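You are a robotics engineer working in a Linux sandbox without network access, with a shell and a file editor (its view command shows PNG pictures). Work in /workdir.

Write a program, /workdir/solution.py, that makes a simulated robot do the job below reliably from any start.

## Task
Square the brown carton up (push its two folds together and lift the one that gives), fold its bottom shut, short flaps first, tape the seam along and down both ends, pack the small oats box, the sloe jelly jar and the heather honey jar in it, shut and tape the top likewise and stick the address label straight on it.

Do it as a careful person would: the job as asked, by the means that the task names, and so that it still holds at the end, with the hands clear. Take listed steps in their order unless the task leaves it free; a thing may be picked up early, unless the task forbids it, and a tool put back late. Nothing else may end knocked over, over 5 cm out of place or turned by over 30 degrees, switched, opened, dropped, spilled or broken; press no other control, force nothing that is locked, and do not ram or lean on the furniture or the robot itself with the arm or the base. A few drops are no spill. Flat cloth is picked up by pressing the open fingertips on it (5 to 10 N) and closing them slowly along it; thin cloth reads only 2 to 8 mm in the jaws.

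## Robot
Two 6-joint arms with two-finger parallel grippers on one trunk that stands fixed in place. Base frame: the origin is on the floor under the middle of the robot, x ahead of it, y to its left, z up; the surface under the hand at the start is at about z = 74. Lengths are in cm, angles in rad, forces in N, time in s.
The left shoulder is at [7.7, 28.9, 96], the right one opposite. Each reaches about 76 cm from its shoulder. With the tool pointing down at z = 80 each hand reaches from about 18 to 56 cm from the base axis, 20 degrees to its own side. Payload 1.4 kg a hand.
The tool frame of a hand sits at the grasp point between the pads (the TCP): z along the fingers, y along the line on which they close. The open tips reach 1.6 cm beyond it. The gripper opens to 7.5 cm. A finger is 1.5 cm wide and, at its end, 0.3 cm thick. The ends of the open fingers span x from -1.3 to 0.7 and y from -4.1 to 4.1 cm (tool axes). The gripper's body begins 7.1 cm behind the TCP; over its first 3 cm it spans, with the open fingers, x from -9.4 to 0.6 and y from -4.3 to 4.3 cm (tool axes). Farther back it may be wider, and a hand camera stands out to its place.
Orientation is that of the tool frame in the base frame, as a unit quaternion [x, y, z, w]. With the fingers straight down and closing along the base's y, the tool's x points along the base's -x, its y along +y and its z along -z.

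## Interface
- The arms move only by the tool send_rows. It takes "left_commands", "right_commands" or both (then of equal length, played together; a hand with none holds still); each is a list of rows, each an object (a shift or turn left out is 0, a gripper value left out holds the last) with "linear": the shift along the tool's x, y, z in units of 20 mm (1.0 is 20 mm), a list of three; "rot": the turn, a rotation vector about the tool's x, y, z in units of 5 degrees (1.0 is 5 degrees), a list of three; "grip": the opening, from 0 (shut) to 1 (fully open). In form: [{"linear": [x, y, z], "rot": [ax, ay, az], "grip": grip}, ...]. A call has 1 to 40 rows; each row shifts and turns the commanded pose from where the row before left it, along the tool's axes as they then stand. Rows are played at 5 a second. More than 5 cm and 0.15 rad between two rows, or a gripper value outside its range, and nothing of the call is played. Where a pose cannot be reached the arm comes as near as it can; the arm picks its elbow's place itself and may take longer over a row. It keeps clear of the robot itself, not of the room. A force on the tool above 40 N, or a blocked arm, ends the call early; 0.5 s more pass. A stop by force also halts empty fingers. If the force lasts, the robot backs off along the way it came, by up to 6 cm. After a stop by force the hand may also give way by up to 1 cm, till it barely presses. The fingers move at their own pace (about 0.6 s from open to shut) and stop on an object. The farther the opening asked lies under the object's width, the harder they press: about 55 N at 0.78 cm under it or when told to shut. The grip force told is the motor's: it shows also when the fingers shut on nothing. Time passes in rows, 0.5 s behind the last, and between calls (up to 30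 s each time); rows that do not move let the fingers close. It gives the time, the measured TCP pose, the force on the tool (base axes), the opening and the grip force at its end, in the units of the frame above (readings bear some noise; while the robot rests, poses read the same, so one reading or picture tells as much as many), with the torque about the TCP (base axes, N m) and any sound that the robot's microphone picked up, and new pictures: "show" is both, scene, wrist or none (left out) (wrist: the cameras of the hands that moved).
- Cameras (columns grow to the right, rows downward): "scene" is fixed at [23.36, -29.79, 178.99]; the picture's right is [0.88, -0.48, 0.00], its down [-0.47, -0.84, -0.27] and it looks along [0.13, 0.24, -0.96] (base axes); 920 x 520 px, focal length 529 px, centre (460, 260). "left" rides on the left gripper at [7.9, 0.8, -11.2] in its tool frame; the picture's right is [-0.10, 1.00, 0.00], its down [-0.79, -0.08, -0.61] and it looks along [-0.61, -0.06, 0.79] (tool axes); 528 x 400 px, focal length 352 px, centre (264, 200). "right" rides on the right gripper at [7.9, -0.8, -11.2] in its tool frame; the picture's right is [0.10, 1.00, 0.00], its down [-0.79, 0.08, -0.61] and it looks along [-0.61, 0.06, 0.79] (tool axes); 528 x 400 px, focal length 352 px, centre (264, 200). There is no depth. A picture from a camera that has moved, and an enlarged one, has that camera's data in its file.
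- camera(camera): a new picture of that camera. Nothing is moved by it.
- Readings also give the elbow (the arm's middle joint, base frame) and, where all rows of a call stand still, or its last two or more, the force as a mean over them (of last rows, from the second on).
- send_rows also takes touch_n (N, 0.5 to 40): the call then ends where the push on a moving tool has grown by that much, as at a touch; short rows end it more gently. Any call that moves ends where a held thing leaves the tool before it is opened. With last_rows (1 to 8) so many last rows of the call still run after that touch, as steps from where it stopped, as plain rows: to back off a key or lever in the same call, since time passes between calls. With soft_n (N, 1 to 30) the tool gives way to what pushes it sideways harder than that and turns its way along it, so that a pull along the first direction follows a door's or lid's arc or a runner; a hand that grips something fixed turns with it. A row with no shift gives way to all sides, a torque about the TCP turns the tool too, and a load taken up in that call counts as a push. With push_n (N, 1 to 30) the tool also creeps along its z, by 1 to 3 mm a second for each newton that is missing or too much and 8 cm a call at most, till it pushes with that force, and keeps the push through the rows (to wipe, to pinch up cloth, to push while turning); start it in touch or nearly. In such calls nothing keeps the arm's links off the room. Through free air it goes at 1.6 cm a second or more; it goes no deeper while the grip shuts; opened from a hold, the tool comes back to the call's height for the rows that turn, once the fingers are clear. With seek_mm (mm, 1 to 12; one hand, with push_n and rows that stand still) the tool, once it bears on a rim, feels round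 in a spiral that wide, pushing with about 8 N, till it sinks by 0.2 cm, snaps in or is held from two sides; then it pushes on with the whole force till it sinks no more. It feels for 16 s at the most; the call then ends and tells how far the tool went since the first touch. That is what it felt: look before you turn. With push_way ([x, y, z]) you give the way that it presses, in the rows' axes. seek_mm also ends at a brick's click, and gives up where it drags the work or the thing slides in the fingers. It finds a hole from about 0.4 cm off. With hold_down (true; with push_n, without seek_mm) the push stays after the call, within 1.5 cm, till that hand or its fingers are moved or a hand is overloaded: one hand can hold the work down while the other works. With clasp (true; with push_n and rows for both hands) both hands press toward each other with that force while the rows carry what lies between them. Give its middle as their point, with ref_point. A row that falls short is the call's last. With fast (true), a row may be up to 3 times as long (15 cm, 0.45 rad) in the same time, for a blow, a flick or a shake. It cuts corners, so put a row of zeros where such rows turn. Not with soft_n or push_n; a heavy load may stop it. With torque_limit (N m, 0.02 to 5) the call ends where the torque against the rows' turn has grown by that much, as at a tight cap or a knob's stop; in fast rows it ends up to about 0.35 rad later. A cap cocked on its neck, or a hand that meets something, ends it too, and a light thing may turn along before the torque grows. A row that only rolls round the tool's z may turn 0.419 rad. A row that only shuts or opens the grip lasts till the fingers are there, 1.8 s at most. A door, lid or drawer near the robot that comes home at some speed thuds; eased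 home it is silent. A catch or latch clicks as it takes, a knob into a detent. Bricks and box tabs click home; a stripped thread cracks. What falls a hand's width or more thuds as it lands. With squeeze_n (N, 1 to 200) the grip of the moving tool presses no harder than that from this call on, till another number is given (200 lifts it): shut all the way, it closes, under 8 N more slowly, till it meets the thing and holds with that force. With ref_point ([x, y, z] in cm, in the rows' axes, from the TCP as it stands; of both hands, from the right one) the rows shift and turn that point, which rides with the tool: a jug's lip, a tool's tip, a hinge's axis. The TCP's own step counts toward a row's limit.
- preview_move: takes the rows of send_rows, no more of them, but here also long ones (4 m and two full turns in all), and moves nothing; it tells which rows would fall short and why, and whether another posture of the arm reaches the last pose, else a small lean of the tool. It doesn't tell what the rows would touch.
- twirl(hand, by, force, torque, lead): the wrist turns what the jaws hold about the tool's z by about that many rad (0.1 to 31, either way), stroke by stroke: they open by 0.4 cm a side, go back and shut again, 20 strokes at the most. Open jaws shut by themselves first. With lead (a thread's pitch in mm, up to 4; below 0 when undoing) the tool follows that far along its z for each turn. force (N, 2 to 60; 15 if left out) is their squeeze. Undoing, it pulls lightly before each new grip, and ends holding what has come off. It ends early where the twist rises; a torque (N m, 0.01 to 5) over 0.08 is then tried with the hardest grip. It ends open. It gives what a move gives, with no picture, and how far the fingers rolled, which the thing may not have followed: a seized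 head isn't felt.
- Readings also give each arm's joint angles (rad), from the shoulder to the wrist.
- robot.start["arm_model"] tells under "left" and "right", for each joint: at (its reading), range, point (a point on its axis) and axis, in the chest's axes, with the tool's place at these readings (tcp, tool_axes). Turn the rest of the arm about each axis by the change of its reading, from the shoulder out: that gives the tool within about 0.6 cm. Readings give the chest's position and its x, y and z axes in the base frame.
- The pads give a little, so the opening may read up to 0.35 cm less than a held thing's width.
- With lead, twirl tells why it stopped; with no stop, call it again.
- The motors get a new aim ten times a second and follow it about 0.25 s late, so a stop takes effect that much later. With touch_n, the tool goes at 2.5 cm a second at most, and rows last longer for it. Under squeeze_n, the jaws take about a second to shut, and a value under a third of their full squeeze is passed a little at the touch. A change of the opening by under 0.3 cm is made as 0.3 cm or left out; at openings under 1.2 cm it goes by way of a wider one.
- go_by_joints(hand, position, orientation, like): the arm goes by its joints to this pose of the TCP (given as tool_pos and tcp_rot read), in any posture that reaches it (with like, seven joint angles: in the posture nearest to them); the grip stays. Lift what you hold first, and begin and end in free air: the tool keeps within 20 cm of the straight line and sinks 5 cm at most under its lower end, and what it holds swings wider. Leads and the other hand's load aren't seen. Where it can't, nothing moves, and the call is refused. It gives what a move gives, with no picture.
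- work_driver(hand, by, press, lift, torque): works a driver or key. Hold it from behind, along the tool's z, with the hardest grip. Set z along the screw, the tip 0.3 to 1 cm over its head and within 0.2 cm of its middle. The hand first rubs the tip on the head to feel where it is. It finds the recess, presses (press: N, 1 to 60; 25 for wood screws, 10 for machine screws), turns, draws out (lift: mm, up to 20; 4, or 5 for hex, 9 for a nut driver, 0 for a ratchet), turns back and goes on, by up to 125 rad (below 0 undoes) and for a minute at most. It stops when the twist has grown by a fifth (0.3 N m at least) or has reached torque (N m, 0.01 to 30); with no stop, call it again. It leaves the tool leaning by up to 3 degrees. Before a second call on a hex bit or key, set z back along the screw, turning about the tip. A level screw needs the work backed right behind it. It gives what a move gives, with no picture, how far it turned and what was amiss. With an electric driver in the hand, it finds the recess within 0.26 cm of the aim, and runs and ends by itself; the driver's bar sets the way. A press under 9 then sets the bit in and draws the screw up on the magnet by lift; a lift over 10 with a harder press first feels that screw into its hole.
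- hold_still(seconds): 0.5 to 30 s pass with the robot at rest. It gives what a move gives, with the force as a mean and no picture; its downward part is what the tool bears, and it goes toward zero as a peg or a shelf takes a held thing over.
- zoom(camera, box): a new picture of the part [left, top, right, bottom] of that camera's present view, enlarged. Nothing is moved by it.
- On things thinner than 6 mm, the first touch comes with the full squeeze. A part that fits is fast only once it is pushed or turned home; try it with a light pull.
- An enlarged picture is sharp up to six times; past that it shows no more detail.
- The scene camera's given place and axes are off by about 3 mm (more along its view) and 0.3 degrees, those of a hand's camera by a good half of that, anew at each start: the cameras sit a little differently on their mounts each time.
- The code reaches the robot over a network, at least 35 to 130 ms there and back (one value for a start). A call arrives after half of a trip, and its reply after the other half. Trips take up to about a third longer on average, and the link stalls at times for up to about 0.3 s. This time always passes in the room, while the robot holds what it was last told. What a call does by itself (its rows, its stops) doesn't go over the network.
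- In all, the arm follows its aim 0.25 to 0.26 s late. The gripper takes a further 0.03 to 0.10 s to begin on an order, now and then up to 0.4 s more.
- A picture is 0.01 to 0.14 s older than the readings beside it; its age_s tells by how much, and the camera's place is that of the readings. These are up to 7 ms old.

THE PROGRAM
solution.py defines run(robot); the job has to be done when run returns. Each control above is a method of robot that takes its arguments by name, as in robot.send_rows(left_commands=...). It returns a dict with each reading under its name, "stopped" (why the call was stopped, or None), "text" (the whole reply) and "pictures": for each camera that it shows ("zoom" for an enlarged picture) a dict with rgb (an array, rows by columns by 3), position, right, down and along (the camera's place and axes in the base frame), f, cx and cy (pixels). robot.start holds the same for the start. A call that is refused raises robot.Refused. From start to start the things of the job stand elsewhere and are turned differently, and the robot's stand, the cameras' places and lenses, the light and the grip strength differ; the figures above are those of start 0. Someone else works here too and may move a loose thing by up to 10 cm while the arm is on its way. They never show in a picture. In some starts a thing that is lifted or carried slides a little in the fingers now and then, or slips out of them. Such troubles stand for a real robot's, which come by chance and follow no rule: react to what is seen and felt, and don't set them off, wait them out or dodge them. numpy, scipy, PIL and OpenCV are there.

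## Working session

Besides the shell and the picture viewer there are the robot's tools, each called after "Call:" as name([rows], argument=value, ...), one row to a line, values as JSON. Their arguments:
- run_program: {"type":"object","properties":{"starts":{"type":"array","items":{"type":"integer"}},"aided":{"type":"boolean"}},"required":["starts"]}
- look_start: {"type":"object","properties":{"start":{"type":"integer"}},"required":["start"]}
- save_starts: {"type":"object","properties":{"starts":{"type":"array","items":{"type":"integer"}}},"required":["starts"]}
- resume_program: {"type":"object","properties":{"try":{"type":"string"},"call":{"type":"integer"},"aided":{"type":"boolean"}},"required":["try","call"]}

Start 0 reads:
time: 0.0
left_tool_pos: [31.4, 11.01, 96.74]
left_tcp_rot: [0.003, 1.0, -0.004, 0.0]
left_contact_force: [0.1, 0.1, -0.3]
left_ft_torque: [-0.02, -0.02, 0.03]
left_width: 7.5
left_grip_force: 0.0
left_joint angles: [0.564, 0.307, 0.0, 1.518, 1.311, 1.562, 0.559]
left_elbow: [14.5, 24.59, 121.2]
right_tool_pos: [31.73, -10.79, 96.63]
right_tcp_rot: [-0.002, 1.0, -0.003, 0.004]
right_contact_force: [-0.4, 0.3, 0.1]
right_ft_torque: [-0.02, 0.01, 0.0]
right_width: 7.5
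right_grip_force: 0.1
right_joint angles: [0.572, 0.326, 0.0, 1.497, 1.314, 1.581, 0.569]
right_elbow: [14.8, -24.32, 121.0]
chest position: [0.0, -0.0, 96.0]
chest axes: [[1.0, -0.0004, 0.0], [0.0004, 1.0, 0.0], [0.0, 0.0, 1.0]]
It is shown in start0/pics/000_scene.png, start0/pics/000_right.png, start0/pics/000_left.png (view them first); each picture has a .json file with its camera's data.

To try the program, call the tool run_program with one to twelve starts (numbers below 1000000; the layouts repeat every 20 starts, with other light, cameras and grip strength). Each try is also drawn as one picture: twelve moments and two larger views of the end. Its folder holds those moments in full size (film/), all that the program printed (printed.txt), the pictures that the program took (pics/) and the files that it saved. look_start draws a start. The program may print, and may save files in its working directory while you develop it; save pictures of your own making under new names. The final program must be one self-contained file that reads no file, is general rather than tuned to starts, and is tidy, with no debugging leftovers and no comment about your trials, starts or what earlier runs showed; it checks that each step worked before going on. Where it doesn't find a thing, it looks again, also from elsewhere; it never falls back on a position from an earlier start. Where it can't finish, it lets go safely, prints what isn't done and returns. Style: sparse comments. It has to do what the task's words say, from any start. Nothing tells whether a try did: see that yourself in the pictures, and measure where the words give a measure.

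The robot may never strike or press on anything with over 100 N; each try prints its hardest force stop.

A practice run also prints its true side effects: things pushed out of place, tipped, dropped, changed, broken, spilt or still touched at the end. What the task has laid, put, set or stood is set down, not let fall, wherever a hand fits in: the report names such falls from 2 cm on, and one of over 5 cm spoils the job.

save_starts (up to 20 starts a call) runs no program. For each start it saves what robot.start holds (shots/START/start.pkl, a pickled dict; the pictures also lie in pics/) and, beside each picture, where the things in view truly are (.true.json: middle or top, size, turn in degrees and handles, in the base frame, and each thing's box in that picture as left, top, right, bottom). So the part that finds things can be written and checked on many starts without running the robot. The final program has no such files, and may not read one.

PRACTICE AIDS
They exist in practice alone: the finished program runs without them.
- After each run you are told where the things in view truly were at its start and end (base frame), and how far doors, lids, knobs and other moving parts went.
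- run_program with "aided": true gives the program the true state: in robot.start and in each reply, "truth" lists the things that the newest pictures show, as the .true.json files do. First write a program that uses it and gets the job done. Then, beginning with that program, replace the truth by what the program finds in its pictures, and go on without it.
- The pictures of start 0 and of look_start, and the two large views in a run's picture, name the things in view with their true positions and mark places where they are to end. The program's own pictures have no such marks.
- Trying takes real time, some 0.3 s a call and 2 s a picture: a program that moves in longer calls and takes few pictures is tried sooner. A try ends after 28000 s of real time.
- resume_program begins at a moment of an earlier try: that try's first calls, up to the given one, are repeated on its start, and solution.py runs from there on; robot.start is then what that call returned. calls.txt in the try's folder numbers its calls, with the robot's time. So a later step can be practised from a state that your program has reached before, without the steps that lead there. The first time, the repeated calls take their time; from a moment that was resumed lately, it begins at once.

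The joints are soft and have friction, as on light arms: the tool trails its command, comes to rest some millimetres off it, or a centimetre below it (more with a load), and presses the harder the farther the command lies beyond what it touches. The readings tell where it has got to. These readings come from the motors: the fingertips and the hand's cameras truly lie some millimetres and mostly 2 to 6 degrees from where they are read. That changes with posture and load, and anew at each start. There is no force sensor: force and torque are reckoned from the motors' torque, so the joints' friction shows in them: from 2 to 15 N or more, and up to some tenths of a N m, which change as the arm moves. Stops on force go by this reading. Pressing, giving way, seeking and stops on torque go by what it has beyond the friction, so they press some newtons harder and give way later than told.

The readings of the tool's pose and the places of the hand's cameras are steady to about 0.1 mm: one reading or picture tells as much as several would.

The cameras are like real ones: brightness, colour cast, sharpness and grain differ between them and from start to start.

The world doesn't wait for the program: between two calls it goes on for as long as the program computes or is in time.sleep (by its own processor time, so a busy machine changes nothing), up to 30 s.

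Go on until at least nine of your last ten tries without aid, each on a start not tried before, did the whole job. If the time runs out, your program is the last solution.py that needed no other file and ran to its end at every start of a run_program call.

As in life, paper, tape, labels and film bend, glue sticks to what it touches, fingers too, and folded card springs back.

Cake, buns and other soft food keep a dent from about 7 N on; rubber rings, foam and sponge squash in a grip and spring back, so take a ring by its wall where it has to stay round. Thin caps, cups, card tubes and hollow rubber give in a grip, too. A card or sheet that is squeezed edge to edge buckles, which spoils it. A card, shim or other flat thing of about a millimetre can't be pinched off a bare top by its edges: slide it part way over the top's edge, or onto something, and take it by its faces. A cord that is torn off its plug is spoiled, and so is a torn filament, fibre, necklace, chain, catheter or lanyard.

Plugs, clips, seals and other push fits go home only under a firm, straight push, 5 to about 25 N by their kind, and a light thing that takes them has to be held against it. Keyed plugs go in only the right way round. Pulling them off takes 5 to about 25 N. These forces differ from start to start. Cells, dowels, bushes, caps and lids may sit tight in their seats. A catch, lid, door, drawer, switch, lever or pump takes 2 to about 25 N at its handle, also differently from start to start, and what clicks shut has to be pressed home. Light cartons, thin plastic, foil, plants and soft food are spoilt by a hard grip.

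```bash
cd /workdir; ls -laR . | head -50; cat start0/pics/*.json; nproc; free -g; python3 -c "import numpy, scipy, cv2, PIL; print(numpy.__version__, scipy.__version__, cv2.__version__, PIL.__version__)"; python3 --version
```

```text
.:
total 16
drwxr-xr-x  4 agent agent 4096 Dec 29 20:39 .
drwxr-xr-x 22 root  root  4096 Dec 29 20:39 ..
drwxr-xr-x  2 agent agent 4096 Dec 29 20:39 pics
drwxr-xr-x  3 agent agent 4096 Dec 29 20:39 start0

./pics:
total 8
drwxr-xr-x 2 agent agent 4096 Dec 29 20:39 .
drwxr-xr-x 4 agent agent 4096 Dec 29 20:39 ..

./start0:
total 12
drwxr-xr-x 3 agent agent 4096 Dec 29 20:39 .
drwxr-xr-x 4 agent agent 4096 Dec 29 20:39 ..
drwxr-xr-x 2 agent agent 4096 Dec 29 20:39 pics

./start0/pics:
total 1280
drwxr-xr-x 2 agent agent   4096 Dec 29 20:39 .
drwxr-xr-x 3 agent agent   4096 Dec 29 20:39 ..
-rw-r--r-- 1 agent agent    196 Jan  1  1970 000_left.json
-rw-r--r-- 1 agent agent 253249 Jan  1  1970 000_left.png
-rw-r--r-- 1 agent agent    197 Jan  1  1970 000_right.json
-rw-r--r-- 1 agent agent 342954 Jan  1  1970 000_right.png
-rw-r--r-- 1 agent agent    194 Jan  1  1970 000_scene.json
-rw-r--r-- 1 agent agent 691714 Jan  1  1970 000_scene.png
{"position": [23.45, 11.87, 107.98], "right": [0.1036, 0.9946, -0.0085], "down": [0.7863, -0.0766, 0.6131], "along": [0.6091, -0.0702, -0.79], "f": 351.8, "cx": 264.0, "cy": 200.0, "age_s": 0.042}{"position": [23.78, -11.54, 107.87], "right": [-0.1008, 0.9949, -0.0066], "down": [0.7813, 0.0832, 0.6186], "along": [0.616, 0.0572, -0.7857], "f": 351.8, "cx": 264.0, "cy": 200.0, "age_s": 0.037}{"position": [23.36, -29.79, 178.99], "right": [0.8751, -0.4839, 0.0], "down": [-0.4655, -0.8419, -0.273], "along": [0.1321, 0.2389, -0.962], "f": 528.9, "cx": 460.0, "cy": 260.0, "age_s": 0.03}2
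               total        used        free      shared  buff/cache   available
Mem:               3           0           3           0           0           3
Swap:              0           0           0
2.3.5 1.16.1 4.12.0 12.3.0
Python 3.13.15
```

View /workdir/start0/pics/000_scene.png

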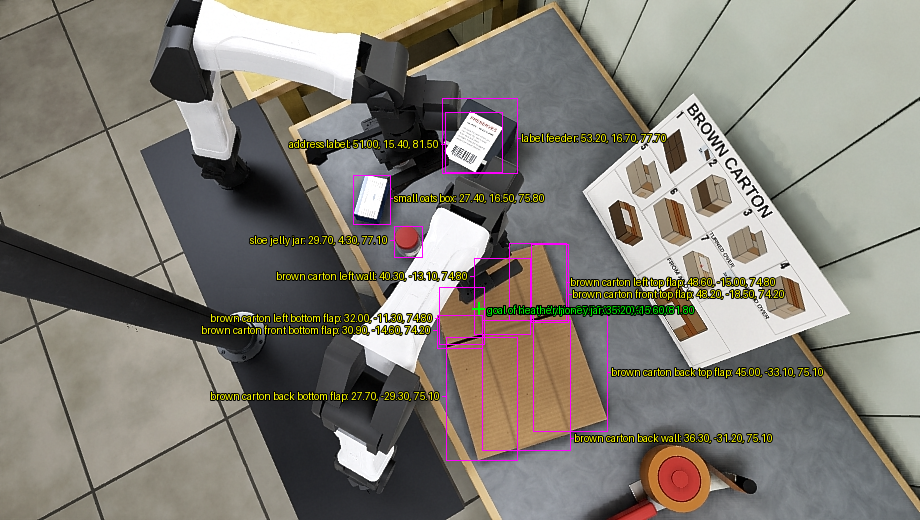

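View /workdir/start0/pics/000_left.png

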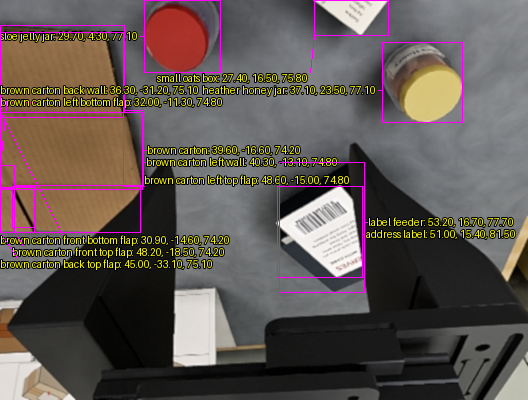

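View /workdir/start0/pics/000_right.png

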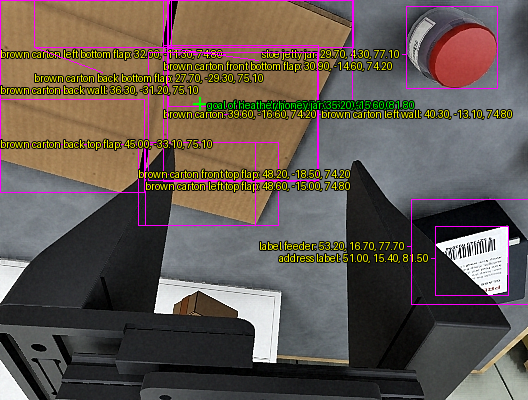

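Call:
save_starts(starts=[0,1,2,3,4,5,6,7,8,9,10,11,12,13,14,15,16,17,18,19])

```text
shots/0: start.pkl, pics/000_scene.true.json, pics/000_right.true.json, pics/000_left.true.json
shots/1: start.pkl, pics/000_scene.true.json, pics/000_right.true.json, pics/000_left.true.json
shots/2: start.pkl, pics/000_scene.true.json, pics/000_right.true.json, pics/000_left.true.json
shots/3: start.pkl, pics/000_scene.true.json, pics/000_right.true.json, pics/000_left.true.json
shots/4: start.pkl, pics/000_scene.true.json, pics/000_right.true.json, pics/000_left.true.json
shots/5: start.pkl, pics/000_scene.true.json, pics/000_right.true.json, pics/000_left.true.json
shots/6: start.pkl, pics/000_scene.true.json, pics/000_right.true.json, pics/000_left.true.json
shots/7: start.pkl, pics/000_scene.true.json, pics/000_right.true.json, pics/000_left.true.json
shots/8: start.pkl, pics/000_scene.true.json, pics/000_right.true.json, pics/000_left.true.json
shots/9: start.pkl, pics/000_scene.true.json, pics/000_right.true.json, pics/000_left.true.json
shots/10: start.pkl, pics/000_scene.true.json, pics/000_right.true.json, pics/000_left.true.json
shots/11: start.pkl, pics/000_scene.true.json, pics/000_right.true.json, pics/000_left.true.json
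shots/12: start.pkl, pics/000_scene.true.json, pics/000_right.true.json, pics/000_left.true.json
shots/13: start.pkl, pics/000_scene.true.json, pics/000_right.true.json, pics/000_left.true.json
shots/14: start.pkl, pics/000_scene.true.json, pics/000_right.true.json, pics/000_left.true.json
shots/15: start.pkl, pics/000_scene.true.json, pics/000_right.true.json, pics/000_left.true.json
shots/16: start.pkl, pics/000_scene.true.json, pics/000_right.true.json, pics/000_left.true.json
shots/17: start.pkl, pics/000_scene.true.json, pics/000_right.true.json, pics/000_left.true.json
shots/18: start.pkl, pics/000_scene.true.json, pics/000_right.true.json, pics/000_left.true.json
shots/19: start.pkl, pics/000_scene.true.json, pics/000_right.true.json, pics/000_left.true.json
```

```bash
cd /workdir; ls shots/0 shots/0/pics; python3 -c "
import json
for c in ['scene','left','right']:
    d=json.load(open(f'shots/0/pics/000_{c}.true.json'))
    print(c)
    for t in (d if isinstance(d,list) else d.items()): print(t)
import pickle
s=pickle.load(open('shots/0/start.pkl','rb'))
for k,v in s.items():
    if k!='pictures': print(k,':',v)
    else:
        for c,p in v.items(): print(c,{a:(b if a!='rgb' else b.shape) for a,b in p.items()})
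"
```

```text
shots/0:
pics
start.pkl

shots/0/pics:
000_left.json
000_left.png
000_left.true.json
000_right.json
000_right.png
000_right.true.json
000_scene.json
000_scene.png
000_scene.true.json
scene
('time_s', 0.0)
('things', [{'name': 'brown carton', 'centre': [39.6, -16.6, 74.2], 'size': [22.0, 10.1, 0.4], 'yaw': -102.0, 'tilt': 0, 'foot_top_z': [74.0, 74.3]}, {'name': 'small oats box', 'centre': [27.4, 16.5, 75.8], 'size': [9.0, 5.0, 3.6], 'yaw': 49.0, 'tilt': 0, 'foot_top_z': [74.0, 77.6], 'box': [353, 175, 390, 224]}, {'name': 'brown carton inside', 'top': [35.2, -15.6, 81.8], 'size': [20.8, 13.8], 'yaw': -102.0}, {'name': 'sloe jelly jar', 'centre': [29.7, 4.3, 77.1], 'size': [5.2, 5.2, 6.2], 'yaw': 36.0, 'tilt': 0, 'foot_top_z': [74.0, 80.2], 'box': [394, 226, 422, 257]}, {'name': 'heather honey jar', 'centre': [37.1, 23.5, 77.1], 'size': [5.2, 5.2, 6.2], 'yaw': -93.0, 'tilt': 0, 'foot_top_z': [74.0, 80.2]}, {'name': 'address label', 'centre': [51.0, 15.4, 81.5], 'size': [7.6, 11.4, 0.0], 'yaw': -59.0, 'tilt': 0, 'foot_top_z': [81.4, 81.6], 'box': [445, 112, 502, 172]}, {'name': 'brown carton left bottom flap', 'centre': [32.0, -11.3, 74.8], 'handles': [[28.6, -13.0, 74.9]], 'moves': 'turns', 'axis': [-0.22, -0.98, 0.03], 'pivot': [35.8, -12.1, 74.8], 'now': 0.0, 'shut_open': [90.0, 0.0], 'box': [439, 287, 484, 344]}, {'name': 'brown carton front bottom flap', 'centre': [30.9, -14.6, 74.2], 'handles': [[28.8, -10.5, 74.2]], 'moves': 'turns', 'axis': [0.22, 0.98, 0.0], 'pivot': [34.6, -15.5, 74.2], 'now': 0.0, 'shut_open': [90.0, 0.0], 'box': [437, 315, 482, 348]}, {'name': 'brown carton left wall', 'centre': [40.3, -13.1, 74.8], 'moves': 'turns', 'axis': [-0.98, 0.22, 0.0], 'pivot': [38.7, -20.5, 74.9], 'now': 2.0, 'shut_open': [90.0, 0.0], 'box': [474, 258,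 530, 334]}, {'name': 'brown carton left top flap', 'centre': [48.6, -15.0, 74.8], 'handles': [[51.5, -15.6, 74.8]], 'moves': 'turns', 'axis': [0.22, 0.98, -0.03], 'pivot': [44.9, -14.1, 74.8], 'now': 0.0, 'shut_open': [90.0, 0.0], 'box': [509, 243, 566, 320]}, {'name': 'brown carton back bottom flap', 'centre': [27.7, -29.3, 75.1], 'handles': [[24.0, -32.1, 75.1]], 'moves': 'turns', 'axis': [-0.22, -0.98, 0.0], 'pivot': [31.4, -30.1, 75.1], 'now': 0.0, 'shut_open': [90.0, 0.0], 'box': [446, 337, 517, 460]}, {'name': 'brown carton front top flap', 'centre': [48.2, -18.5, 74.2], 'handles': [[51.1, -19.1, 74.2]], 'moves': 'turns', 'axis': [-0.22, -0.98, 0.0], 'pivot': [44.5, -17.7, 74.2], 'now': 0.0, 'shut_open': [90.0, 0.0], 'box': [531, 244, 568, 322]}, {'name': 'label feeder', 'centre': [53.2, 16.7, 77.7], 'size': [12.0, 11.8, 7.5], 'yaw': -59.0, 'tilt': 0, 'foot_top_z': [74.0, 81.5], 'box': [442, 98, 517, 173]}, {'name': 'brown carton back wall', 'centre': [36.3, -31.2, 75.1], 'moves': 'turns', 'axis': [-0.98, 0.22, 0.0], 'pivot': [34.0, -41.9, 74.9], 'now': 178.0, 'shut_open': [90.0, 0.0], 'box': [482, 320, 570, 450]}, {'name': 'brown carton back top flap', 'centre': [45.0, -33.1, 75.1], 'handles': [[47.9, -33.8, 75.1]], 'moves': 'turns', 'axis': [0.22, 0.98, 0.0], 'pivot': [41.3, -32.3, 75.1], 'now': 0.0, 'shut_open': [90.0, 0.0], 'box': [533, 311, 607, 431]}])
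left
('time_s', 0.0)
('things', [{'name': 'brown carton', 'centre': [39.6, -16.6, 74.2], 'size': [22.0, 10.1, 0.4], 'yaw': -102.0, 'tilt': 0, 'foot_top_z': [74.0, 74.3], 'box': [123, 110, 143, 186]}, {'name': 'small oats box', 'centre': [27.4, 16.5, 75.8], 'size': [9.0, 5.0, 3.6], 'yaw': 49.0, 'tilt': 0, 'foot_top_z': [74.0, 77.6], 'box': [314, 0, 388, 35]}, {'name': 'brown carton inside', 'top': [35.2, -15.6, 81.8], 'size': [20.8, 13.8], 'yaw': -102.0}, {'name': 'sloe jelly jar', 'centre': [29.7, 4.3, 77.1], 'size': [5.2, 5.2, 6.2], 'yaw': 36.0, 'tilt': 0, 'foot_top_z': [74.0, 80.2], 'box': [144, 0, 220, 72]}, {'name': 'heather honey jar', 'centre': [37.1, 23.5, 77.1], 'size': [5.2, 5.2, 6.2], 'yaw': -93.0, 'tilt': 0, 'foot_top_z': [74.0, 80.2], 'box': [382, 42, 462, 122]}, {'name': 'address label', 'centre': [51.0, 15.4, 81.5], 'size': [7.6, 11.4, 0.0], 'yaw': -59.0, 'tilt': 0, 'foot_top_z': [81.4, 81.6], 'box': [277, 186, 362, 277]}, {'name': 'brown carton left bottom flap', 'centre': [32.0, -11.3, 74.8], 'handles': [[28.6, -13.0, 74.9]], 'moves': 'turns', 'axis': [-0.22, -0.98, 0.03], 'pivot': [35.8, -12.1, 74.8], 'now': 0.0, 'shut_open': [90.0, 0.0], 'box': [0, 32, 123, 117]}, {'name': 'brown carton front bottom flap', 'centre': [30.9, -14.6, 74.2], 'handles': [[28.8, -10.5, 74.2]], 'moves': 'turns', 'axis': [0.22, 0.98, 0.0], 'pivot': [34.6, -15.5, 74.2], 'now': 0.0, 'shut_open': [90.0, 0.0], 'box': [0, 25, 124, 112]}, {'name': 'brown carton left wall', 'centre': [40.3, -13.1, 74.8], 'moves': 'turns', 'axis': [-0.98, 0.22, 0.0], 'pivot': [38.7, -20.5, 74.9], 'now': 2.0, 'shut_open': [90.0, 0.0], 'box': [0, 112, 142, 189]}, {'name': 'brown carton left top flap', 'centre': [48.6, -15.0, 74.8], 'handles': [[51.5, -15.6, 74.8]], 'moves': 'turns', 'axis': [0.22, 0.98, -0.03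], 'pivot': [44.9, -14.1, 74.8], 'now': 0.0, 'shut_open': [90.0, 0.0], 'box': [14, 185, 140, 232]}, {'name': 'brown carton back bottom flap', 'centre': [27.7, -29.3, 75.1], 'handles': [[24.0, -32.1, 75.1]], 'moves': 'turns', 'axis': [-0.22, -0.98, 0.0], 'pivot': [31.4, -30.1, 75.1], 'now': 0.0, 'shut_open': [90.0, 0.0]}, {'name': 'brown carton front top flap', 'centre': [48.2, -18.5, 74.2], 'handles': [[51.1, -19.1, 74.2]], 'moves': 'turns', 'axis': [-0.22, -0.98, 0.0], 'pivot': [44.5, -17.7, 74.2], 'now': 0.0, 'shut_open': [90.0, 0.0], 'box': [12, 186, 35, 227]}, {'name': 'label feeder', 'centre': [53.2, 16.7, 77.7], 'size': [12.0, 11.8, 7.5], 'yaw': -59.0, 'tilt': 0, 'foot_top_z': [74.0, 81.5], 'box': [279, 162, 364, 292]}, {'name': 'brown carton back wall', 'centre': [36.3, -31.2, 75.1], 'moves': 'turns', 'axis': [-0.98, 0.22, 0.0], 'pivot': [34.0, -41.9, 74.9], 'now': 178.0, 'shut_open': [90.0, 0.0], 'box': [0, 165, 14, 188]}, {'name': 'brown carton back top flap', 'centre': [45.0, -33.1, 75.1], 'handles': [[47.9, -33.8, 75.1]], 'moves': 'turns', 'axis': [0.22, 0.98, 0.0], 'pivot': [41.3, -32.3, 75.1], 'now': 0.0, 'shut_open': [90.0, 0.0], 'box': [0, 187, 34, 232]}])
right
('time_s', 0.0)
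('things', [{'name': 'brown carton', 'centre': [39.6, -16.6, 74.2], 'size': [22.0, 10.1, 0.4], 'yaw': -102.0, 'tilt': 0, 'foot_top_z': [74.0, 74.3], 'box': [163, 45, 318, 181]}, {'name': 'small oats box', 'centre': [27.4, 16.5, 75.8], 'size': [9.0, 5.0, 3.6], 'yaw': 49.0, 'tilt': 0, 'foot_top_z': [74.0, 77.6]}, {'name': 'brown carton inside', 'top': [35.2, -15.6, 81.8], 'size': [20.8, 13.8], 'yaw': -102.0}, {'name': 'sloe jelly jar', 'centre': [29.7, 4.3, 77.1], 'size': [5.2, 5.2, 6.2], 'yaw': 36.0, 'tilt': 0, 'foot_top_z': [74.0, 80.2], 'box': [406, 6, 497, 88]}, {'name': 'heather honey jar', 'centre': [37.1, 23.5, 77.1], 'size': [5.2, 5.2, 6.2], 'yaw': -93.0, 'tilt': 0, 'foot_top_z': [74.0, 80.2]}, {'name': 'address label', 'centre': [51.0, 15.4, 81.5], 'size': [7.6, 11.4, 0.0], 'yaw': -59.0, 'tilt': 0, 'foot_top_z': [81.4, 81.6], 'box': [435, 226, 508, 295]}, {'name': 'brown carton left bottom flap', 'centre': [32.0, -11.3, 74.8], 'handles': [[28.6, -13.0, 74.9]], 'moves': 'turns', 'axis': [-0.22, -0.98, 0.03], 'pivot': [35.8, -12.1, 74.8], 'now': 0.0, 'shut_open': [90.0, 0.0], 'box': [168, 0, 352, 106]}, {'name': 'brown carton front bottom flap', 'centre': [30.9, -14.6, 74.2], 'handles': [[28.8, -10.5, 74.2]], 'moves': 'turns', 'axis': [0.22, 0.98, 0.0], 'pivot': [34.6, -15.5, 74.2], 'now': 0.0, 'shut_open': [90.0, 0.0], 'box': [163, 0, 353, 47]}, {'name': 'brown carton left wall', 'centre': [40.3, -13.1, 74.8], 'moves': 'turns', 'axis': [-0.98, 0.22, 0.0], 'pivot': [38.7, -20.5, 74.9], 'now': 2.0, 'shut_open': [90.0, 0.0], 'box': [148, 52, 317, 180]}, {'name': 'brown carton left top flap', 'centre': [48.6, -15.0, 74.8], 'handles': [[51.5, -15.6, 74.8]], 'moves': 'turns', 'axis': [0.22, 0.98, -0.03], 'pivot': [44.9, -14.1, 74.8], 'now': 0.0, 'shut_open': [90.0, 0.0],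 'box': [145, 142, 278, 225]}, {'name': 'brown carton back bottom flap', 'centre': [27.7, -29.3, 75.1], 'handles': [[24.0, -32.1, 75.1]], 'moves': 'turns', 'axis': [-0.22, -0.98, 0.0], 'pivot': [31.4, -30.1, 75.1], 'now': 0.0, 'shut_open': [90.0, 0.0], 'box': [34, 0, 171, 47]}, {'name': 'brown carton front top flap', 'centre': [48.2, -18.5, 74.2], 'handles': [[51.1, -19.1, 74.2]], 'moves': 'turns', 'axis': [-0.22, -0.98, 0.0], 'pivot': [44.5, -17.7, 74.2], 'now': 0.0, 'shut_open': [90.0, 0.0], 'box': [138, 142, 255, 225]}, {'name': 'label feeder', 'centre': [53.2, 16.7, 77.7], 'size': [12.0, 11.8, 7.5], 'yaw': -59.0, 'tilt': 0, 'foot_top_z': [74.0, 81.5], 'box': [411, 199, 528, 304]}, {'name': 'brown carton back wall', 'centre': [36.3, -31.2, 75.1], 'moves': 'turns', 'axis': [-0.98, 0.22, 0.0], 'pivot': [34.0, -41.9, 74.9], 'now': 178.0, 'shut_open': [90.0, 0.0], 'box': [0, 0, 167, 144]}, {'name': 'brown carton back top flap', 'centre': [45.0, -33.1, 75.1], 'handles': [[47.9, -33.8, 75.1]], 'moves': 'turns', 'axis': [0.22, 0.98, 0.0], 'pivot': [41.3, -32.3, 75.1], 'now': 0.0, 'shut_open': [90.0, 0.0], 'box': [0, 99, 144, 192]}])
stopped : None
text : time: 0.0
left_tool_pos: [31.4, 11.01, 96.74]
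left_tcp_rot: [0.003, 1.0, -0.004, 0.0]
left_contact_force: [0.1, 0.1, -0.3]
left_ft_torque: [-0.02, -0.02, 0.03]
left_width: 7.5
left_grip_force: 0.0
left_joint angles: [0.564, 0.307, 0.0, 1.518, 1.311, 1.562, 0.559]
left_elbow: [14.5, 24.59, 121.2]
right_tool_pos: [31.73, -10.79, 96.63]
right_tcp_rot: [-0.002, 1.0, -0.003, 0.004]
right_contact_force: [-0.4, 0.3, 0.1]
right_ft_torque: [-0.02, 0.01, 0.0]
right_width: 7.5
right_grip_force: 0.1
right_joint angles: [0.572, 0.326, 0.0, 1.497, 1.314, 1.581, 0.569]
right_elbow: [14.8, -24.32, 121.0]
chest position: [0.0, -0.0, 96.0]
chest axes: [[1.0, -0.0004, 0.0], [0.0004, 1.0, 0.0], [0.0, 0.0, 1.0]]
time : 0.0
left_tool_pos : [31.4, 11.01, 96.74]
left_tcp_rot : [0.003, 1.0, -0.004, 0.0]
left_contact_force : [0.1, 0.1, -0.3]
left_ft_torque : [-0.02, -0.02, 0.03]
left_width : 7.5
left_grip_force : 0.0
left_joint angles : [0.564, 0.307, 0.0, 1.518, 1.311, 1.562, 0.559]
left_elbow : [14.5, 24.59, 121.2]
right_tool_pos : [31.73, -10.79, 96.63]
right_tcp_rot : [-0.002, 1.0, -0.003, 0.004]
right_contact_force : [-0.4, 0.3, 0.1]
right_ft_torque : [-0.02, 0.01, 0.0]
right_width : 7.5
right_grip_force : 0.1
right_joint angles : [0.572, 0.326, 0.0, 1.497, 1.314, 1.581, 0.569]
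right_elbow : [14.8, -24.32, 121.0]
chest position : [0.0, -0.0, 96.0]
chest axes : [[1.0, -0.0004, 0.0], [0.0004, 1.0, 0.0], [0.0, 0.0, 1.0]]
scene {'position': array([ 23.36, -29.79, 178.99]), 'right': array([ 0.8751, -0.4839,  0.    ]), 'down': array([-0.4655, -0.8419, -0.273 ]), 'along': array([ 0.1321,  0.2389, -0.962 ]), 'f': 528.9, 'cx': 460.0, 'cy': 260.0, 'age_s': 0.03, 'rgb': (520, 920, 3)}
right {'position': array([ 23.78, -11.54, 107.87]), 'right': array([-0.1008,  0.9949, -0.0066]), 'down': array([0.7813, 0.0832, 0.6186]), 'along': array([ 0.616 ,  0.0572, -0.7857]), 'f': 351.8, 'cx': 264.0, 'cy': 200.0, 'age_s': 0.037, 'rgb': (400, 528, 3)}
left {'position': array([ 23.45,  11.87, 107.98]), 'right': array([ 0.1036,  0.9946, -0.0085]), 'down': array([ 0.7863, -0.0766,  0.6131]), 'along': array([ 0.6091, -0.0702, -0.79  ]), 'f': 351.8, 'cx': 264.0, 'cy': 200.0, 'age_s': 0.042, 'rgb': (400, 528, 3)}
arm_model : {'left': {'at': [0.56426, 0.30805, 0.0, 1.51896, 1.31039, 1.56259, 0.55885], 'range': [[-2.58309, 3.01942], [-1.53589, 2.05949], [0.0, 0.0], [0.03491, 3.05433], [-1.53589, 1.53589], [0.03491, 3.10669], [-2.05949, 2.05949]], 'point': [[6.0, 30.0, -4.09], [7.69, 28.93, 0.0], [7.69, 28.93, 0.0], [14.45, 24.65, 25.16], [35.76, 11.16, 24.76], [39.13, 9.03, 17.37], [35.79, 11.11, 13.83]], 'axis': [[0.0, 0.0, -1.0], [0.5349, 0.8449, 0.0], [0.0, 0.0, 0.0], [0.5349, 0.8449, 0.0], [0.5349, 0.8449, 0.0], [0.8449, -0.5349, 0.0044], [0.0007, 0.0094, 1.0]], 'slides': [False, False, False, False, False, False, False], 'tcp': [31.38, 11.01, 0.73], 'tool_axes': [[-1.0, 0.0055, 0.0006], [0.0055, 0.9999, -0.0094], [-0.0007, -0.0094, -1.0]]}, 'right': {'at': [0.57282, 0.32603, 0.0, 1.49767, 1.31493, 1.5804, 0.5688], 'range': [[-2.58309, 3.01942], [-1.53589, 2.05949], [0.0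, 0.0], [0.03491, 3.05433], [-1.53589, 1.53589], [0.03491, 3.10669], [-2.05949, 2.05949]], 'point': [[6.0, -30.0, -4.09], [7.68, -28.91, 0.0], [7.68, -28.91, 0.0], [14.79, -24.33, 25.01], [35.98, -10.66, 24.69], [39.32, -8.51, 17.3], [36.03, -10.67, 13.76]], 'axis': [[0.0, 0.0, 1.0], [-0.542, 0.8404, 0.0], [0.0, 0.0, 0.0], [-0.542, 0.8404, 0.0], [-0.542, 0.8404, 0.0], [-0.8404, -0.542, -0.003], [0.0078, -0.0065, -0.9999]], 'slides': [False, False, False, False, False, False, False], 'tcp': [31.73, -10.77, 0.62], 'tool_axes': [[-1.0, -0.0041, -0.0077], [-0.004, 1.0, -0.0065], [0.0078, -0.0065, -0.9999]]}}
```

```bash
cd /workdir; python3 -c "
import json
for s in range(20):
    T={}
    for c in ['scene','left','right']:
        d=json.load(open(f'shots/{s}/pics/000_{c}.true.json'))
        for t in d['things']: T[t['name']]=t
    print('==',s, json.load(open(f'shots/{s}/pics/000_scene.json'))['position'])
    for n,t in T.items():
        if 'flap' in n: continue
        print('  ',n,{k:v for k,v in t.items() if k in('centre','top','size','yaw','pivot','now')})
"
python3 -c "
from PIL import Image
for k in range(0,20,4):
    im=Image.new('RGB',(1840,1040))
    for i in range(4):
        im.paste(Image.open(f'/workdir/shots/{k+i}/pics/000_scene.png'),((i%2)*920,(i//2)*520))
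    im.save(f'/workdir/pics/m{k}.png')
"
```

```text
== 0 [23.36, -29.79, 178.99]
   brown carton {'centre': [39.6, -16.6, 74.2], 'size': [22.0, 10.1, 0.4], 'yaw': -102.0}
   small oats box {'centre': [27.4, 16.5, 75.8], 'size': [9.0, 5.0, 3.6], 'yaw': 49.0}
   brown carton inside {'top': [35.2, -15.6, 81.8], 'size': [20.8, 13.8], 'yaw': -102.0}
   sloe jelly jar {'centre': [29.7, 4.3, 77.1], 'size': [5.2, 5.2, 6.2], 'yaw': 36.0}
   heather honey jar {'centre': [37.1, 23.5, 77.1], 'size': [5.2, 5.2, 6.2], 'yaw': -93.0}
   address label {'centre': [51.0, 15.4, 81.5], 'size': [7.6, 11.4, 0.0], 'yaw': -59.0}
   brown carton left wall {'centre': [40.3, -13.1, 74.8], 'pivot': [38.7, -20.5, 74.9], 'now': 2.0}
   label feeder {'centre': [53.2, 16.7, 77.7], 'size': [12.0, 11.8, 7.5], 'yaw': -59.0}
   brown carton back wall {'centre': [36.3, -31.2, 75.1], 'pivot': [34.0, -41.9, 74.9], 'now': 178.0}
== 1 [9.86, -55.14, 211.98]
   brown carton {'centre': [40.1, -21.4, 74.2], 'size': [22.0, 10.1, 0.4], 'yaw': -64.0}
   small oats box {'centre': [34.3, -2.8, 75.8], 'size': [9.0, 5.0, 3.6], 'yaw': 89.0}
   brown carton inside {'top': [36.1, -23.3, 81.8], 'size': [20.8, 13.8], 'yaw': -64.0}
   sloe jelly jar {'centre': [27.0, 19.0, 77.1], 'size': [5.2, 5.2, 6.2], 'yaw': 145.0}
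   heather honey jar {'centre': [26.5, 9.5, 77.1], 'size': [5.2, 5.2, 6.2], 'yaw': -51.0}
   address label {'centre': [44.1, 1.3, 81.5], 'size': [7.6, 11.4, 0.0], 'yaw': -84.0}
   brown carton left wall {'centre': [38.5, -18.2, 74.8], 'pivot': [41.8, -25.0, 74.9], 'now': 2.0}
   label feeder {'centre': [46.7, 1.6, 77.7], 'size': [12.0, 11.8, 7.5], 'yaw': -84.0}
   brown carton back wall {'centre': [46.6, -34.9, 75.1], 'pivot': [51.4, -44.8, 74.9], 'now': 178.0}
   carton leaflet {'centre': [71.9, -32.1, 87.3], 'size': [42.0, 19.3, 26.5], 'yaw': -77.0}
== 2 [4.26, 13.87, 176.62]
   brown carton {'centre': [34.8, -13.6, 74.2], 'size': [22.0, 10.1, 0.4], 'yaw': -87.0}
   small oats box {'centre': [28.6, 32.1, 75.8], 'size': [9.0, 5.0, 3.6], 'yaw': -26.0}
   brown carton inside {'top': [30.4, -13.8, 81.8], 'size': [20.8, 13.8], 'yaw': -87.0}
   sloe jelly jar {'centre': [22.2, 13.4, 77.1], 'size': [5.2, 5.2, 6.2], 'yaw': 87.0}
   heather honey jar {'centre': [35.9, 7.0, 77.1], 'size': [5.2, 5.2, 6.2], 'yaw': -150.0}
   address label {'centre': [44.8, 21.3, 81.5], 'size': [7.6, 11.4, 0.0], 'yaw': -109.0}
   brown carton left wall {'centre': [34.7, -10.1, 74.8], 'pivot': [35.0, -17.5, 74.9], 'now': 2.0}
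   label feeder {'centre': [47.2, 20.4, 77.7], 'size': [12.0, 11.8, 7.5], 'yaw': -109.0}
   brown carton back wall {'centre': [35.6, -28.5, 75.1], 'pivot': [36.2, -39.5, 74.9], 'now': 178.0}
   carton leaflet {'centre': [67.3, -13.8, 87.3], 'size': [42.0, 19.3, 26.5], 'yaw': -94.0}
== 3 [20.43, 0.76, 181.16]
   brown carton {'centre': [41.6, -11.0, 74.2], 'size': [22.0, 10.1, 0.4], 'yaw': -82.0}
   small oats box {'centre': [35.7, 31.1, 75.8], 'size': [9.0, 5.0, 3.6], 'yaw': 81.0}
   brown carton inside {'top': [37.1, -11.6, 81.8], 'size': [20.8, 13.8], 'yaw': -82.0}
   sloe jelly jar {'centre': [40.1, 8.2, 77.1], 'size': [5.2, 5.2, 6.2], 'yaw': -162.0}
   heather honey jar {'centre': [53.6, 11.1, 77.1], 'size': [5.2, 5.2, 6.2], 'yaw': -24.0}
   address label {'centre': [46.5, 25.1, 81.5], 'size': [7.6, 11.4, 0.0], 'yaw': -107.0}
   label feeder {'centre': [49.0, 24.3, 77.7], 'size': [12.0, 11.8, 7.5], 'yaw': -107.0}
   brown carton left wall {'centre': [41.1, -7.5, 74.8], 'pivot': [42.1, -14.9, 74.9], 'now': 2.0}
   brown carton back wall {'centre': [43.7, -25.8, 75.1], 'pivot': [45.3, -36.7, 74.9], 'now': 178.0}
== 4 [12.78, -16.23, 177.98]
   brown carton {'centre': [38.0, -22.9, 74.2], 'size': [22.0, 10.1, 0.4], 'yaw': -79.0}
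   small oats box {'centre': [22.5, 12.3, 75.8], 'size': [9.0, 5.0, 3.6], 'yaw': -65.0}
   brown carton inside {'top': [33.6, -23.7, 81.8], 'size': [20.8, 13.8], 'yaw': -79.0}
   sloe jelly jar {'centre': [34.3, 1.7, 77.1], 'size': [5.2, 5.2, 6.2], 'yaw': 156.0}
   heather honey jar {'centre': [20.8, -5.6, 77.1], 'size': [5.2, 5.2, 6.2], 'yaw': -68.0}
   address label {'centre': [48.3, 9.3, 81.5], 'size': [7.6, 11.4, 0.0], 'yaw': -104.0}
   brown carton left wall {'centre': [37.3, -19.4, 74.8], 'pivot': [38.7, -26.8, 74.9], 'now': 2.0}
   brown carton back wall {'centre': [40.8, -37.6, 75.1], 'pivot': [42.9, -48.4, 74.9], 'now': 178.0}
   label feeder {'centre': [50.8, 8.7, 77.7], 'size': [12.0, 11.8, 7.5], 'yaw': -104.0}
   carton leaflet {'centre': [67.5, -23.6, 87.3], 'size': [42.0, 19.3, 26.5], 'yaw': -76.0}
== 5 [0.61, 8.59, 182.89]
   brown carton {'centre': [26.2, -29.3, 74.2], 'size': [22.0, 10.1, 0.4], 'yaw': -81.0}
   small oats box {'centre': [33.4, -0.5, 75.8], 'size': [9.0, 5.0, 3.6], 'yaw': -38.0}
   brown carton inside {'top': [21.8, -30.1, 81.8], 'size': [20.8, 13.8], 'yaw': -81.0}
   sloe jelly jar {'centre': [21.3, 6.8, 77.1], 'size': [5.2, 5.2, 6.2], 'yaw': -121.0}
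   heather honey jar {'centre': [33.5, 17.6, 77.1], 'size': [5.2, 5.2, 6.2], 'yaw': -169.0}
   address label {'centre': [51.1, 2.1, 81.5], 'size': [7.6, 11.4, 0.0], 'yaw': -78.0}
   brown carton left wall {'centre': [25.7, -25.9, 74.8], 'pivot': [26.9, -33.3, 74.9], 'now': 2.0}
   brown carton back wall {'centre': [28.7, -44.1, 75.1], 'pivot': [30.5, -55.0, 74.9], 'now': 178.0}
   carton leaflet {'centre': [63.5, -31.6, 87.3], 'size': [42.0, 19.3, 26.5], 'yaw': -90.0}
   red tape gun {'centre': [39.6, -64.5, 76.9], 'size': [30.7, 12.5, 5.8], 'yaw': 15.0}
== 6 [1.78, 12.17, 179.88]
   brown carton {'centre': [29.2, -5.2, 74.2], 'size': [22.0, 10.1, 0.4], 'yaw': -91.0}
   small oats box {'centre': [39.5, 27.8, 75.8], 'size': [9.0, 5.0, 3.6], 'yaw': 75.0}
   brown carton inside {'top': [24.8, -5.1, 81.8], 'size': [20.8, 13.8], 'yaw': -91.0}
   sloe jelly jar {'centre': [32.4, 11.3, 77.1], 'size': [5.2, 5.2, 6.2], 'yaw': 141.0}
   heather honey jar {'centre': [23.5, 15.5, 77.1], 'size': [5.2, 5.2, 6.2], 'yaw': -40.0}
   address label {'centre': [55.0, 18.5, 81.5], 'size': [7.6, 11.4, 0.0], 'yaw': -126.0}
   brown carton left wall {'centre': [29.3, -1.7, 74.8], 'pivot': [29.2, -9.2, 74.9], 'now': 2.0}
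   brown carton back wall {'centre': [29.1, -20.2, 75.1], 'pivot': [29.0, -31.2, 74.9], 'now': 178.0}
   label feeder {'centre': [57.1, 16.9, 77.7], 'size': [12.0, 11.8, 7.5], 'yaw': -126.0}
== 7 [1.76, 15.64, 180.24]
   brown carton {'centre': [38.3, -16.7, 74.2], 'size': [22.0, 10.1, 0.4], 'yaw': -110.0}
   small oats box {'centre': [46.3, 27.3, 75.8], 'size': [9.0, 5.0, 3.6], 'yaw': 80.0}
   brown carton inside {'top': [34.1, -15.2, 81.8], 'size': [20.8, 13.8], 'yaw': -110.0}
   sloe jelly jar {'centre': [28.2, 15.1, 77.1], 'size': [5.2, 5.2, 6.2], 'yaw': -118.0}
   heather honey jar {'centre': [23.0, 27.1, 77.1], 'size': [5.2, 5.2, 6.2], 'yaw': 69.0}
   address label {'centre': [45.1, 9.6, 81.5], 'size': [7.6, 11.4, 0.0], 'yaw': -124.0}
   brown carton left wall {'centre': [39.5, -13.4, 74.8], 'pivot': [36.9, -20.4, 74.9], 'now': 2.0}
   label feeder {'centre': [47.3, 8.1, 77.7], 'size': [12.0, 11.8, 7.5], 'yaw': -124.0}
   brown carton back wall {'centre': [33.2, -30.8, 75.1], 'pivot': [29.5, -41.1, 74.9], 'now': 178.0}
== 8 [15.24, -18.12, 178.73]
   brown carton {'centre': [42.9, -22.2, 74.2], 'size': [22.0, 10.1, 0.4], 'yaw': -76.0}
   small oats box {'centre': [49.9, -3.3, 75.8], 'size': [9.0, 5.0, 3.6], 'yaw': 52.0}
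   brown carton inside {'top': [38.6, -23.3, 81.8], 'size': [20.8, 13.8], 'yaw': -76.0}
   sloe jelly jar {'centre': [31.3, 8.4, 77.1], 'size': [5.2, 5.2, 6.2], 'yaw': -130.0}
   heather honey jar {'centre': [43.7, 8.4, 77.1], 'size': [5.2, 5.2, 6.2], 'yaw': -165.0}
   address label {'centre': [59.7, 12.2, 81.5], 'size': [7.6, 11.4, 0.0], 'yaw': -55.0}
   brown carton left wall {'centre': [42.0, -18.8, 74.8], 'pivot': [43.9, -26.1, 74.9], 'now': 2.0}
   brown carton back wall {'centre': [46.6, -36.7, 75.1], 'pivot': [49.4, -47.4, 74.9], 'now': 178.0}
   label feeder {'centre': [61.9, 13.7, 77.7], 'size': [12.0, 11.8, 7.5], 'yaw': -55.0}
== 9 [27.71, 0.46, 176.14]
   brown carton {'centre': [43.7, -22.5, 74.2], 'size': [22.0, 10.1, 0.4], 'yaw': -68.0}
   small oats box {'centre': [35.0, 12.3, 75.8], 'size': [9.0, 5.0, 3.6], 'yaw': 74.0}
   brown carton inside {'top': [39.6, -24.2, 81.8], 'size': [20.8, 13.8], 'yaw': -68.0}
   sloe jelly jar {'centre': [29.6, -1.8, 77.1], 'size': [5.2, 5.2, 6.2], 'yaw': -122.0}
   heather honey jar {'centre': [41.3, 0.0, 77.1], 'size': [5.2, 5.2, 6.2], 'yaw': -61.0}
   address label {'centre': [55.3, 7.7, 81.5], 'size': [7.6, 11.4, 0.0], 'yaw': -96.0}
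   brown carton left wall {'centre': [42.4, -19.3, 74.8], 'pivot': [45.2, -26.2, 74.9], 'now': 2.0}
   brown carton back wall {'centre': [49.4, -36.4, 75.1], 'pivot': [53.5, -46.6, 74.9], 'now': 178.0}
   label feeder {'centre': [57.9, 7.4, 77.7], 'size': [12.0, 11.8, 7.5], 'yaw': -96.0}
   red tape gun {'centre': [47.8, -62.5, 76.9], 'size': [30.7, 12.5, 5.8], 'yaw': 31.0}
== 10 [13.16, -46.69, 174.48]
   brown carton {'centre': [37.7, -29.7, 74.2], 'size': [22.0, 10.1, 0.4], 'yaw': -116.0}
   small oats box {'centre': [37.0, 12.7, 75.8], 'size': [9.0, 5.0, 3.6], 'yaw': 154.0}
   brown carton inside {'top': [33.7, -27.7, 81.8], 'size': [20.8, 13.8], 'yaw': -116.0}
   sloe jelly jar {'centre': [26.6, -3.3, 77.1], 'size': [5.2, 5.2, 6.2], 'yaw': -102.0}
   heather honey jar {'centre': [25.5, 7.6, 77.1], 'size': [5.2, 5.2, 6.2], 'yaw': -49.0}
   address label {'centre': [51.8, -4.0, 81.5], 'size': [7.6, 11.4, 0.0], 'yaw': -71.0}
   brown carton left wall {'centre': [39.2, -26.5, 74.8], 'pivot': [36.0, -33.3, 74.9], 'now': 2.0}
   brown carton back wall {'centre': [31.1, -43.2, 75.1], 'pivot': [26.3, -53.1, 74.9], 'now': 178.0}
   label feeder {'centre': [54.3, -3.1, 77.7], 'size': [12.0, 11.8, 7.5], 'yaw': -71.0}
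   carton leaflet {'centre': [63.1, -34.4, 87.3], 'size': [42.0, 19.3, 26.5], 'yaw': -92.0}
== 11 [28.26, -33.38, 177.21]
   brown carton {'centre': [34.8, -8.5, 74.2], 'size': [22.0, 10.1, 0.4], 'yaw': -86.0}
   small oats box {'centre': [41.6, 27.5, 75.8], 'size': [9.0, 5.0, 3.6], 'yaw': 144.0}
   brown carton inside {'top': [30.3, -8.9, 81.8], 'size': [20.8, 13.8], 'yaw': -86.0}
   sloe jelly jar {'centre': [34.0, 12.8, 77.1], 'size': [5.2, 5.2, 6.2], 'yaw': -140.0}
   heather honey jar {'centre': [44.4, 17.5, 77.1], 'size': [5.2, 5.2, 6.2], 'yaw': 138.0}
   address label {'centre': [56.8, 24.7, 81.5], 'size': [7.6, 11.4, 0.0], 'yaw': -103.0}
   brown carton left wall {'centre': [34.5, -5.0, 74.8], 'pivot': [35.1, -12.5, 74.9], 'now': 2.0}
   brown carton back wall {'centre': [35.9, -23.5, 75.1], 'pivot': [36.8, -34.4, 74.9], 'now': 178.0}
   label feeder {'centre': [59.4, 24.1, 77.7], 'size': [12.0, 11.8, 7.5], 'yaw': -103.0}
   red tape gun {'centre': [43.7, -40.9, 76.9], 'size': [30.7, 12.5, 5.8], 'yaw': 12.0}
== 12 [30.68, 29.03, 180.86]
   brown carton {'centre': [49.4, -14.4, 74.2], 'size': [22.0, 10.1, 0.4], 'yaw': -58.0}
   small oats box {'centre': [70.7, 4.4, 75.8], 'size': [9.0, 5.0, 3.6], 'yaw': -80.0}
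   brown carton inside {'top': [45.6, -16.7, 81.8], 'size': [20.8, 13.8], 'yaw': -58.0}
   sloe jelly jar {'centre': [41.1, 7.0, 77.1], 'size': [5.2, 5.2, 6.2], 'yaw': 58.0}
   heather honey jar {'centre': [41.6, 19.0, 77.1], 'size': [5.2, 5.2, 6.2], 'yaw': 121.0}
   address label {'centre': [55.5, 17.2, 81.5], 'size': [7.6, 11.4, 0.0], 'yaw': -78.0}
   brown carton left wall {'centre': [47.6, -11.4, 74.8], 'pivot': [51.5, -17.7, 74.9], 'now': 2.0}
   brown carton back wall {'centre': [57.3, -27.1, 75.1], 'pivot': [63.2, -36.4, 74.9], 'now': 178.0}
== 13 [14.76, -2.48, 186.44]
   small oats box {'centre': [33.7, 13.1, 75.8], 'size': [9.0, 5.0, 3.6], 'yaw': -134.0}
   brown carton inside {'top': [35.1, -20.0, 81.8], 'size': [20.8, 13.8], 'yaw': -86.0}
   sloe jelly jar {'centre': [42.3, 0.0, 77.1], 'size': [5.2, 5.2, 6.2], 'yaw': -162.0}
   heather honey jar {'centre': [56.8, 4.0, 77.1], 'size': [5.2, 5.2, 6.2], 'yaw': 83.0}
   address label {'centre': [50.6, 17.5, 81.5], 'size': [7.6, 11.4, 0.0], 'yaw': -91.0}
   brown carton left wall {'centre': [39.3, -16.2, 74.8], 'pivot': [39.8, -23.7, 74.9], 'now': 2.0}
   brown carton back wall {'centre': [40.5, -34.7, 75.1], 'pivot': [41.2, -45.7, 74.9], 'now': 178.0}
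   label feeder {'centre': [53.2, 17.4, 77.7], 'size': [12.0, 11.8, 7.5], 'yaw': -91.0}
   carton leaflet {'centre': [74.1, -27.2, 87.3], 'size': [42.0, 19.3, 26.5], 'yaw': -85.0}
== 14 [39.62, -32.55, 175.28]
   brown carton {'centre': [51.8, -15.5, 74.2], 'size': [22.0, 10.1, 0.4], 'yaw': -90.0}
   small oats box {'centre': [58.0, 0.4, 75.8], 'size': [9.0, 5.0, 3.6], 'yaw': -177.0}
   brown carton inside {'top': [47.3, -15.5, 81.8], 'size': [20.8, 13.8], 'yaw': -90.0}
   sloe jelly jar {'centre': [53.6, 17.6, 77.1], 'size': [5.2, 5.2, 6.2], 'yaw': 177.0}
   heather honey jar {'centre': [46.6, 7.9, 77.1], 'size': [5.2, 5.2, 6.2], 'yaw': -158.0}
   address label {'centre': [62.8, 13.0, 81.5], 'size': [7.6, 11.4, 0.0], 'yaw': -90.0}
   brown carton left wall {'centre': [51.8, -12.0, 74.8], 'pivot': [51.8, -19.5, 74.9], 'now': 2.0}
   brown carton back wall {'centre': [51.8, -30.5, 75.1], 'pivot': [51.8, -41.5, 74.9], 'now': 178.0}
   label feeder {'centre': [65.4, 13.0, 77.7], 'size': [12.0, 11.8, 7.5], 'yaw': -90.0}
== 15 [26.46, -35.56, 184.04]
   brown carton {'centre': [51.4, -25.5, 74.2], 'size': [22.0, 10.1, 0.4], 'yaw': -74.0}
   small oats box {'centre': [51.7, 10.7, 75.8], 'size': [9.0, 5.0, 3.6], 'yaw': -113.0}
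   brown carton inside {'top': [47.1, -26.7, 81.8], 'size': [20.8, 13.8], 'yaw': -74.0}
   sloe jelly jar {'centre': [37.0, -4.3, 77.1], 'size': [5.2, 5.2, 6.2], 'yaw': -154.0}
   heather honey jar {'centre': [55.6, -8.4, 77.1], 'size': [5.2, 5.2, 6.2], 'yaw': -164.0}
   address label {'centre': [66.3, 4.3, 81.5], 'size': [7.6, 11.4, 0.0], 'yaw': -84.0}
   brown carton left wall {'centre': [50.5, -22.2, 74.8], 'pivot': [52.5, -29.4, 74.9], 'now': 2.0}
   brown carton back wall {'centre': [55.5, -40.0, 75.1], 'pivot': [58.4, -50.6, 74.9], 'now': 178.0}
== 16 [34.66, -28.05, 183.19]
   brown carton {'centre': [49.9, -21.6, 74.2], 'size': [22.0, 10.1, 0.4], 'yaw': -79.0}
   small oats box {'centre': [58.2, -1.9, 75.8], 'size': [9.0, 5.0, 3.6], 'yaw': 45.0}
   brown carton inside {'top': [45.5, -22.4, 81.8], 'size': [20.8, 13.8], 'yaw': -79.0}
   sloe jelly jar {'centre': [40.9, 16.3, 77.1], 'size': [5.2, 5.2, 6.2], 'yaw': -86.0}
   heather honey jar {'centre': [48.8, 9.4, 77.1], 'size': [5.2, 5.2, 6.2], 'yaw': 41.0}
   address label {'centre': [60.5, 15.1, 81.5], 'size': [7.6, 11.4, 0.0], 'yaw': -83.0}
   brown carton left wall {'centre': [49.2, -18.1, 74.8], 'pivot': [50.6, -25.5, 74.9], 'now': 2.0}
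   brown carton back wall {'centre': [52.8, -36.3, 75.1], 'pivot': [54.9, -47.1, 74.9], 'now': 178.0}
== 17 [2.01, 23.06, 215.73]
   small oats box {'centre': [36.7, 12.1, 75.8], 'size': [9.0, 5.0, 3.6], 'yaw': 163.0}
   brown carton inside {'top': [37.3, -25.5, 81.8], 'size': [20.8, 13.8], 'yaw': -90.0}
   sloe jelly jar {'centre': [53.6, -7.8, 77.1], 'size': [5.2, 5.2, 6.2], 'yaw': 66.0}
   heather honey jar {'centre': [40.0, 1.6, 77.1], 'size': [5.2, 5.2, 6.2], 'yaw': -54.0}
   address label {'centre': [52.8, 3.0, 81.5], 'size': [7.6, 11.4, 0.0], 'yaw': -90.0}
   brown carton back wall {'centre': [41.8, -40.5, 75.1], 'pivot': [41.8, -51.5, 74.9], 'now': 178.0}
   brown carton left wall {'centre': [41.8, -22.0, 74.8], 'pivot': [41.8, -29.5, 74.9], 'now': 2.0}
   red tape gun {'centre': [44.7, -68.1, 76.9], 'size': [30.7, 12.5, 5.8], 'yaw': 10.0}
== 18 [-7.16, 16.48, 209.5]
   brown carton {'centre': [35.8, -14.1, 74.2], 'size': [22.0, 10.1, 0.4], 'yaw': -90.0}
   small oats box {'centre': [36.4, 14.4, 75.8], 'size': [9.0, 5.0, 3.6], 'yaw': -87.0}
   brown carton inside {'top': [31.3, -14.1, 81.8], 'size': [20.8, 13.8], 'yaw': -90.0}
   sloe jelly jar {'centre': [28.1, 10.5, 77.1], 'size': [5.2, 5.2, 6.2], 'yaw': -88.0}
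   heather honey jar {'centre': [25.6, 23.6, 77.1], 'size': [5.2, 5.2, 6.2], 'yaw': 91.0}
   address label {'centre': [51.6, 17.3, 81.5], 'size': [7.6, 11.4, 0.0], 'yaw': -62.0}
   brown carton left wall {'centre': [35.8, -10.6, 74.8], 'pivot': [35.8, -18.1, 74.9], 'now': 2.0}
   brown carton back wall {'centre': [35.9, -29.1, 75.1], 'pivot': [35.9, -40.1, 74.9], 'now': 178.0}
   label feeder {'centre': [53.9, 18.5, 77.7], 'size': [12.0, 11.8, 7.5], 'yaw': -62.0}
   carton leaflet {'centre': [68.9, -29.4, 87.3], 'size': [42.0, 19.3, 26.5], 'yaw': -89.0}
== 19 [23.87, 31.18, 181.13]
   brown carton {'centre': [53.1, -23.9, 74.2], 'size': [22.0, 10.1, 0.4], 'yaw': -88.0}
   small oats box {'centre': [54.9, -5.8, 75.8], 'size': [9.0, 5.0, 3.6], 'yaw': -6.0}
   brown carton inside {'top': [48.7, -24.1, 81.8], 'size': [20.8, 13.8], 'yaw': -88.0}
   sloe jelly jar {'centre': [33.0, 0.1, 77.1], 'size': [5.2, 5.2, 6.2], 'yaw': -14.0}
   heather honey jar {'centre': [39.1, 9.5, 77.1], 'size': [5.2, 5.2, 6.2], 'yaw': -95.0}
   address label {'centre': [57.8, 8.0, 81.5], 'size': [7.6, 11.4, 0.0], 'yaw': -90.0}
   brown carton left wall {'centre': [53.0, -20.4, 74.8], 'pivot': [53.3, -27.9, 74.9], 'now': 2.0}
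   brown carton back wall {'centre': [53.7, -38.9, 75.1], 'pivot': [54.1, -49.9, 74.9], 'now': 178.0}
```

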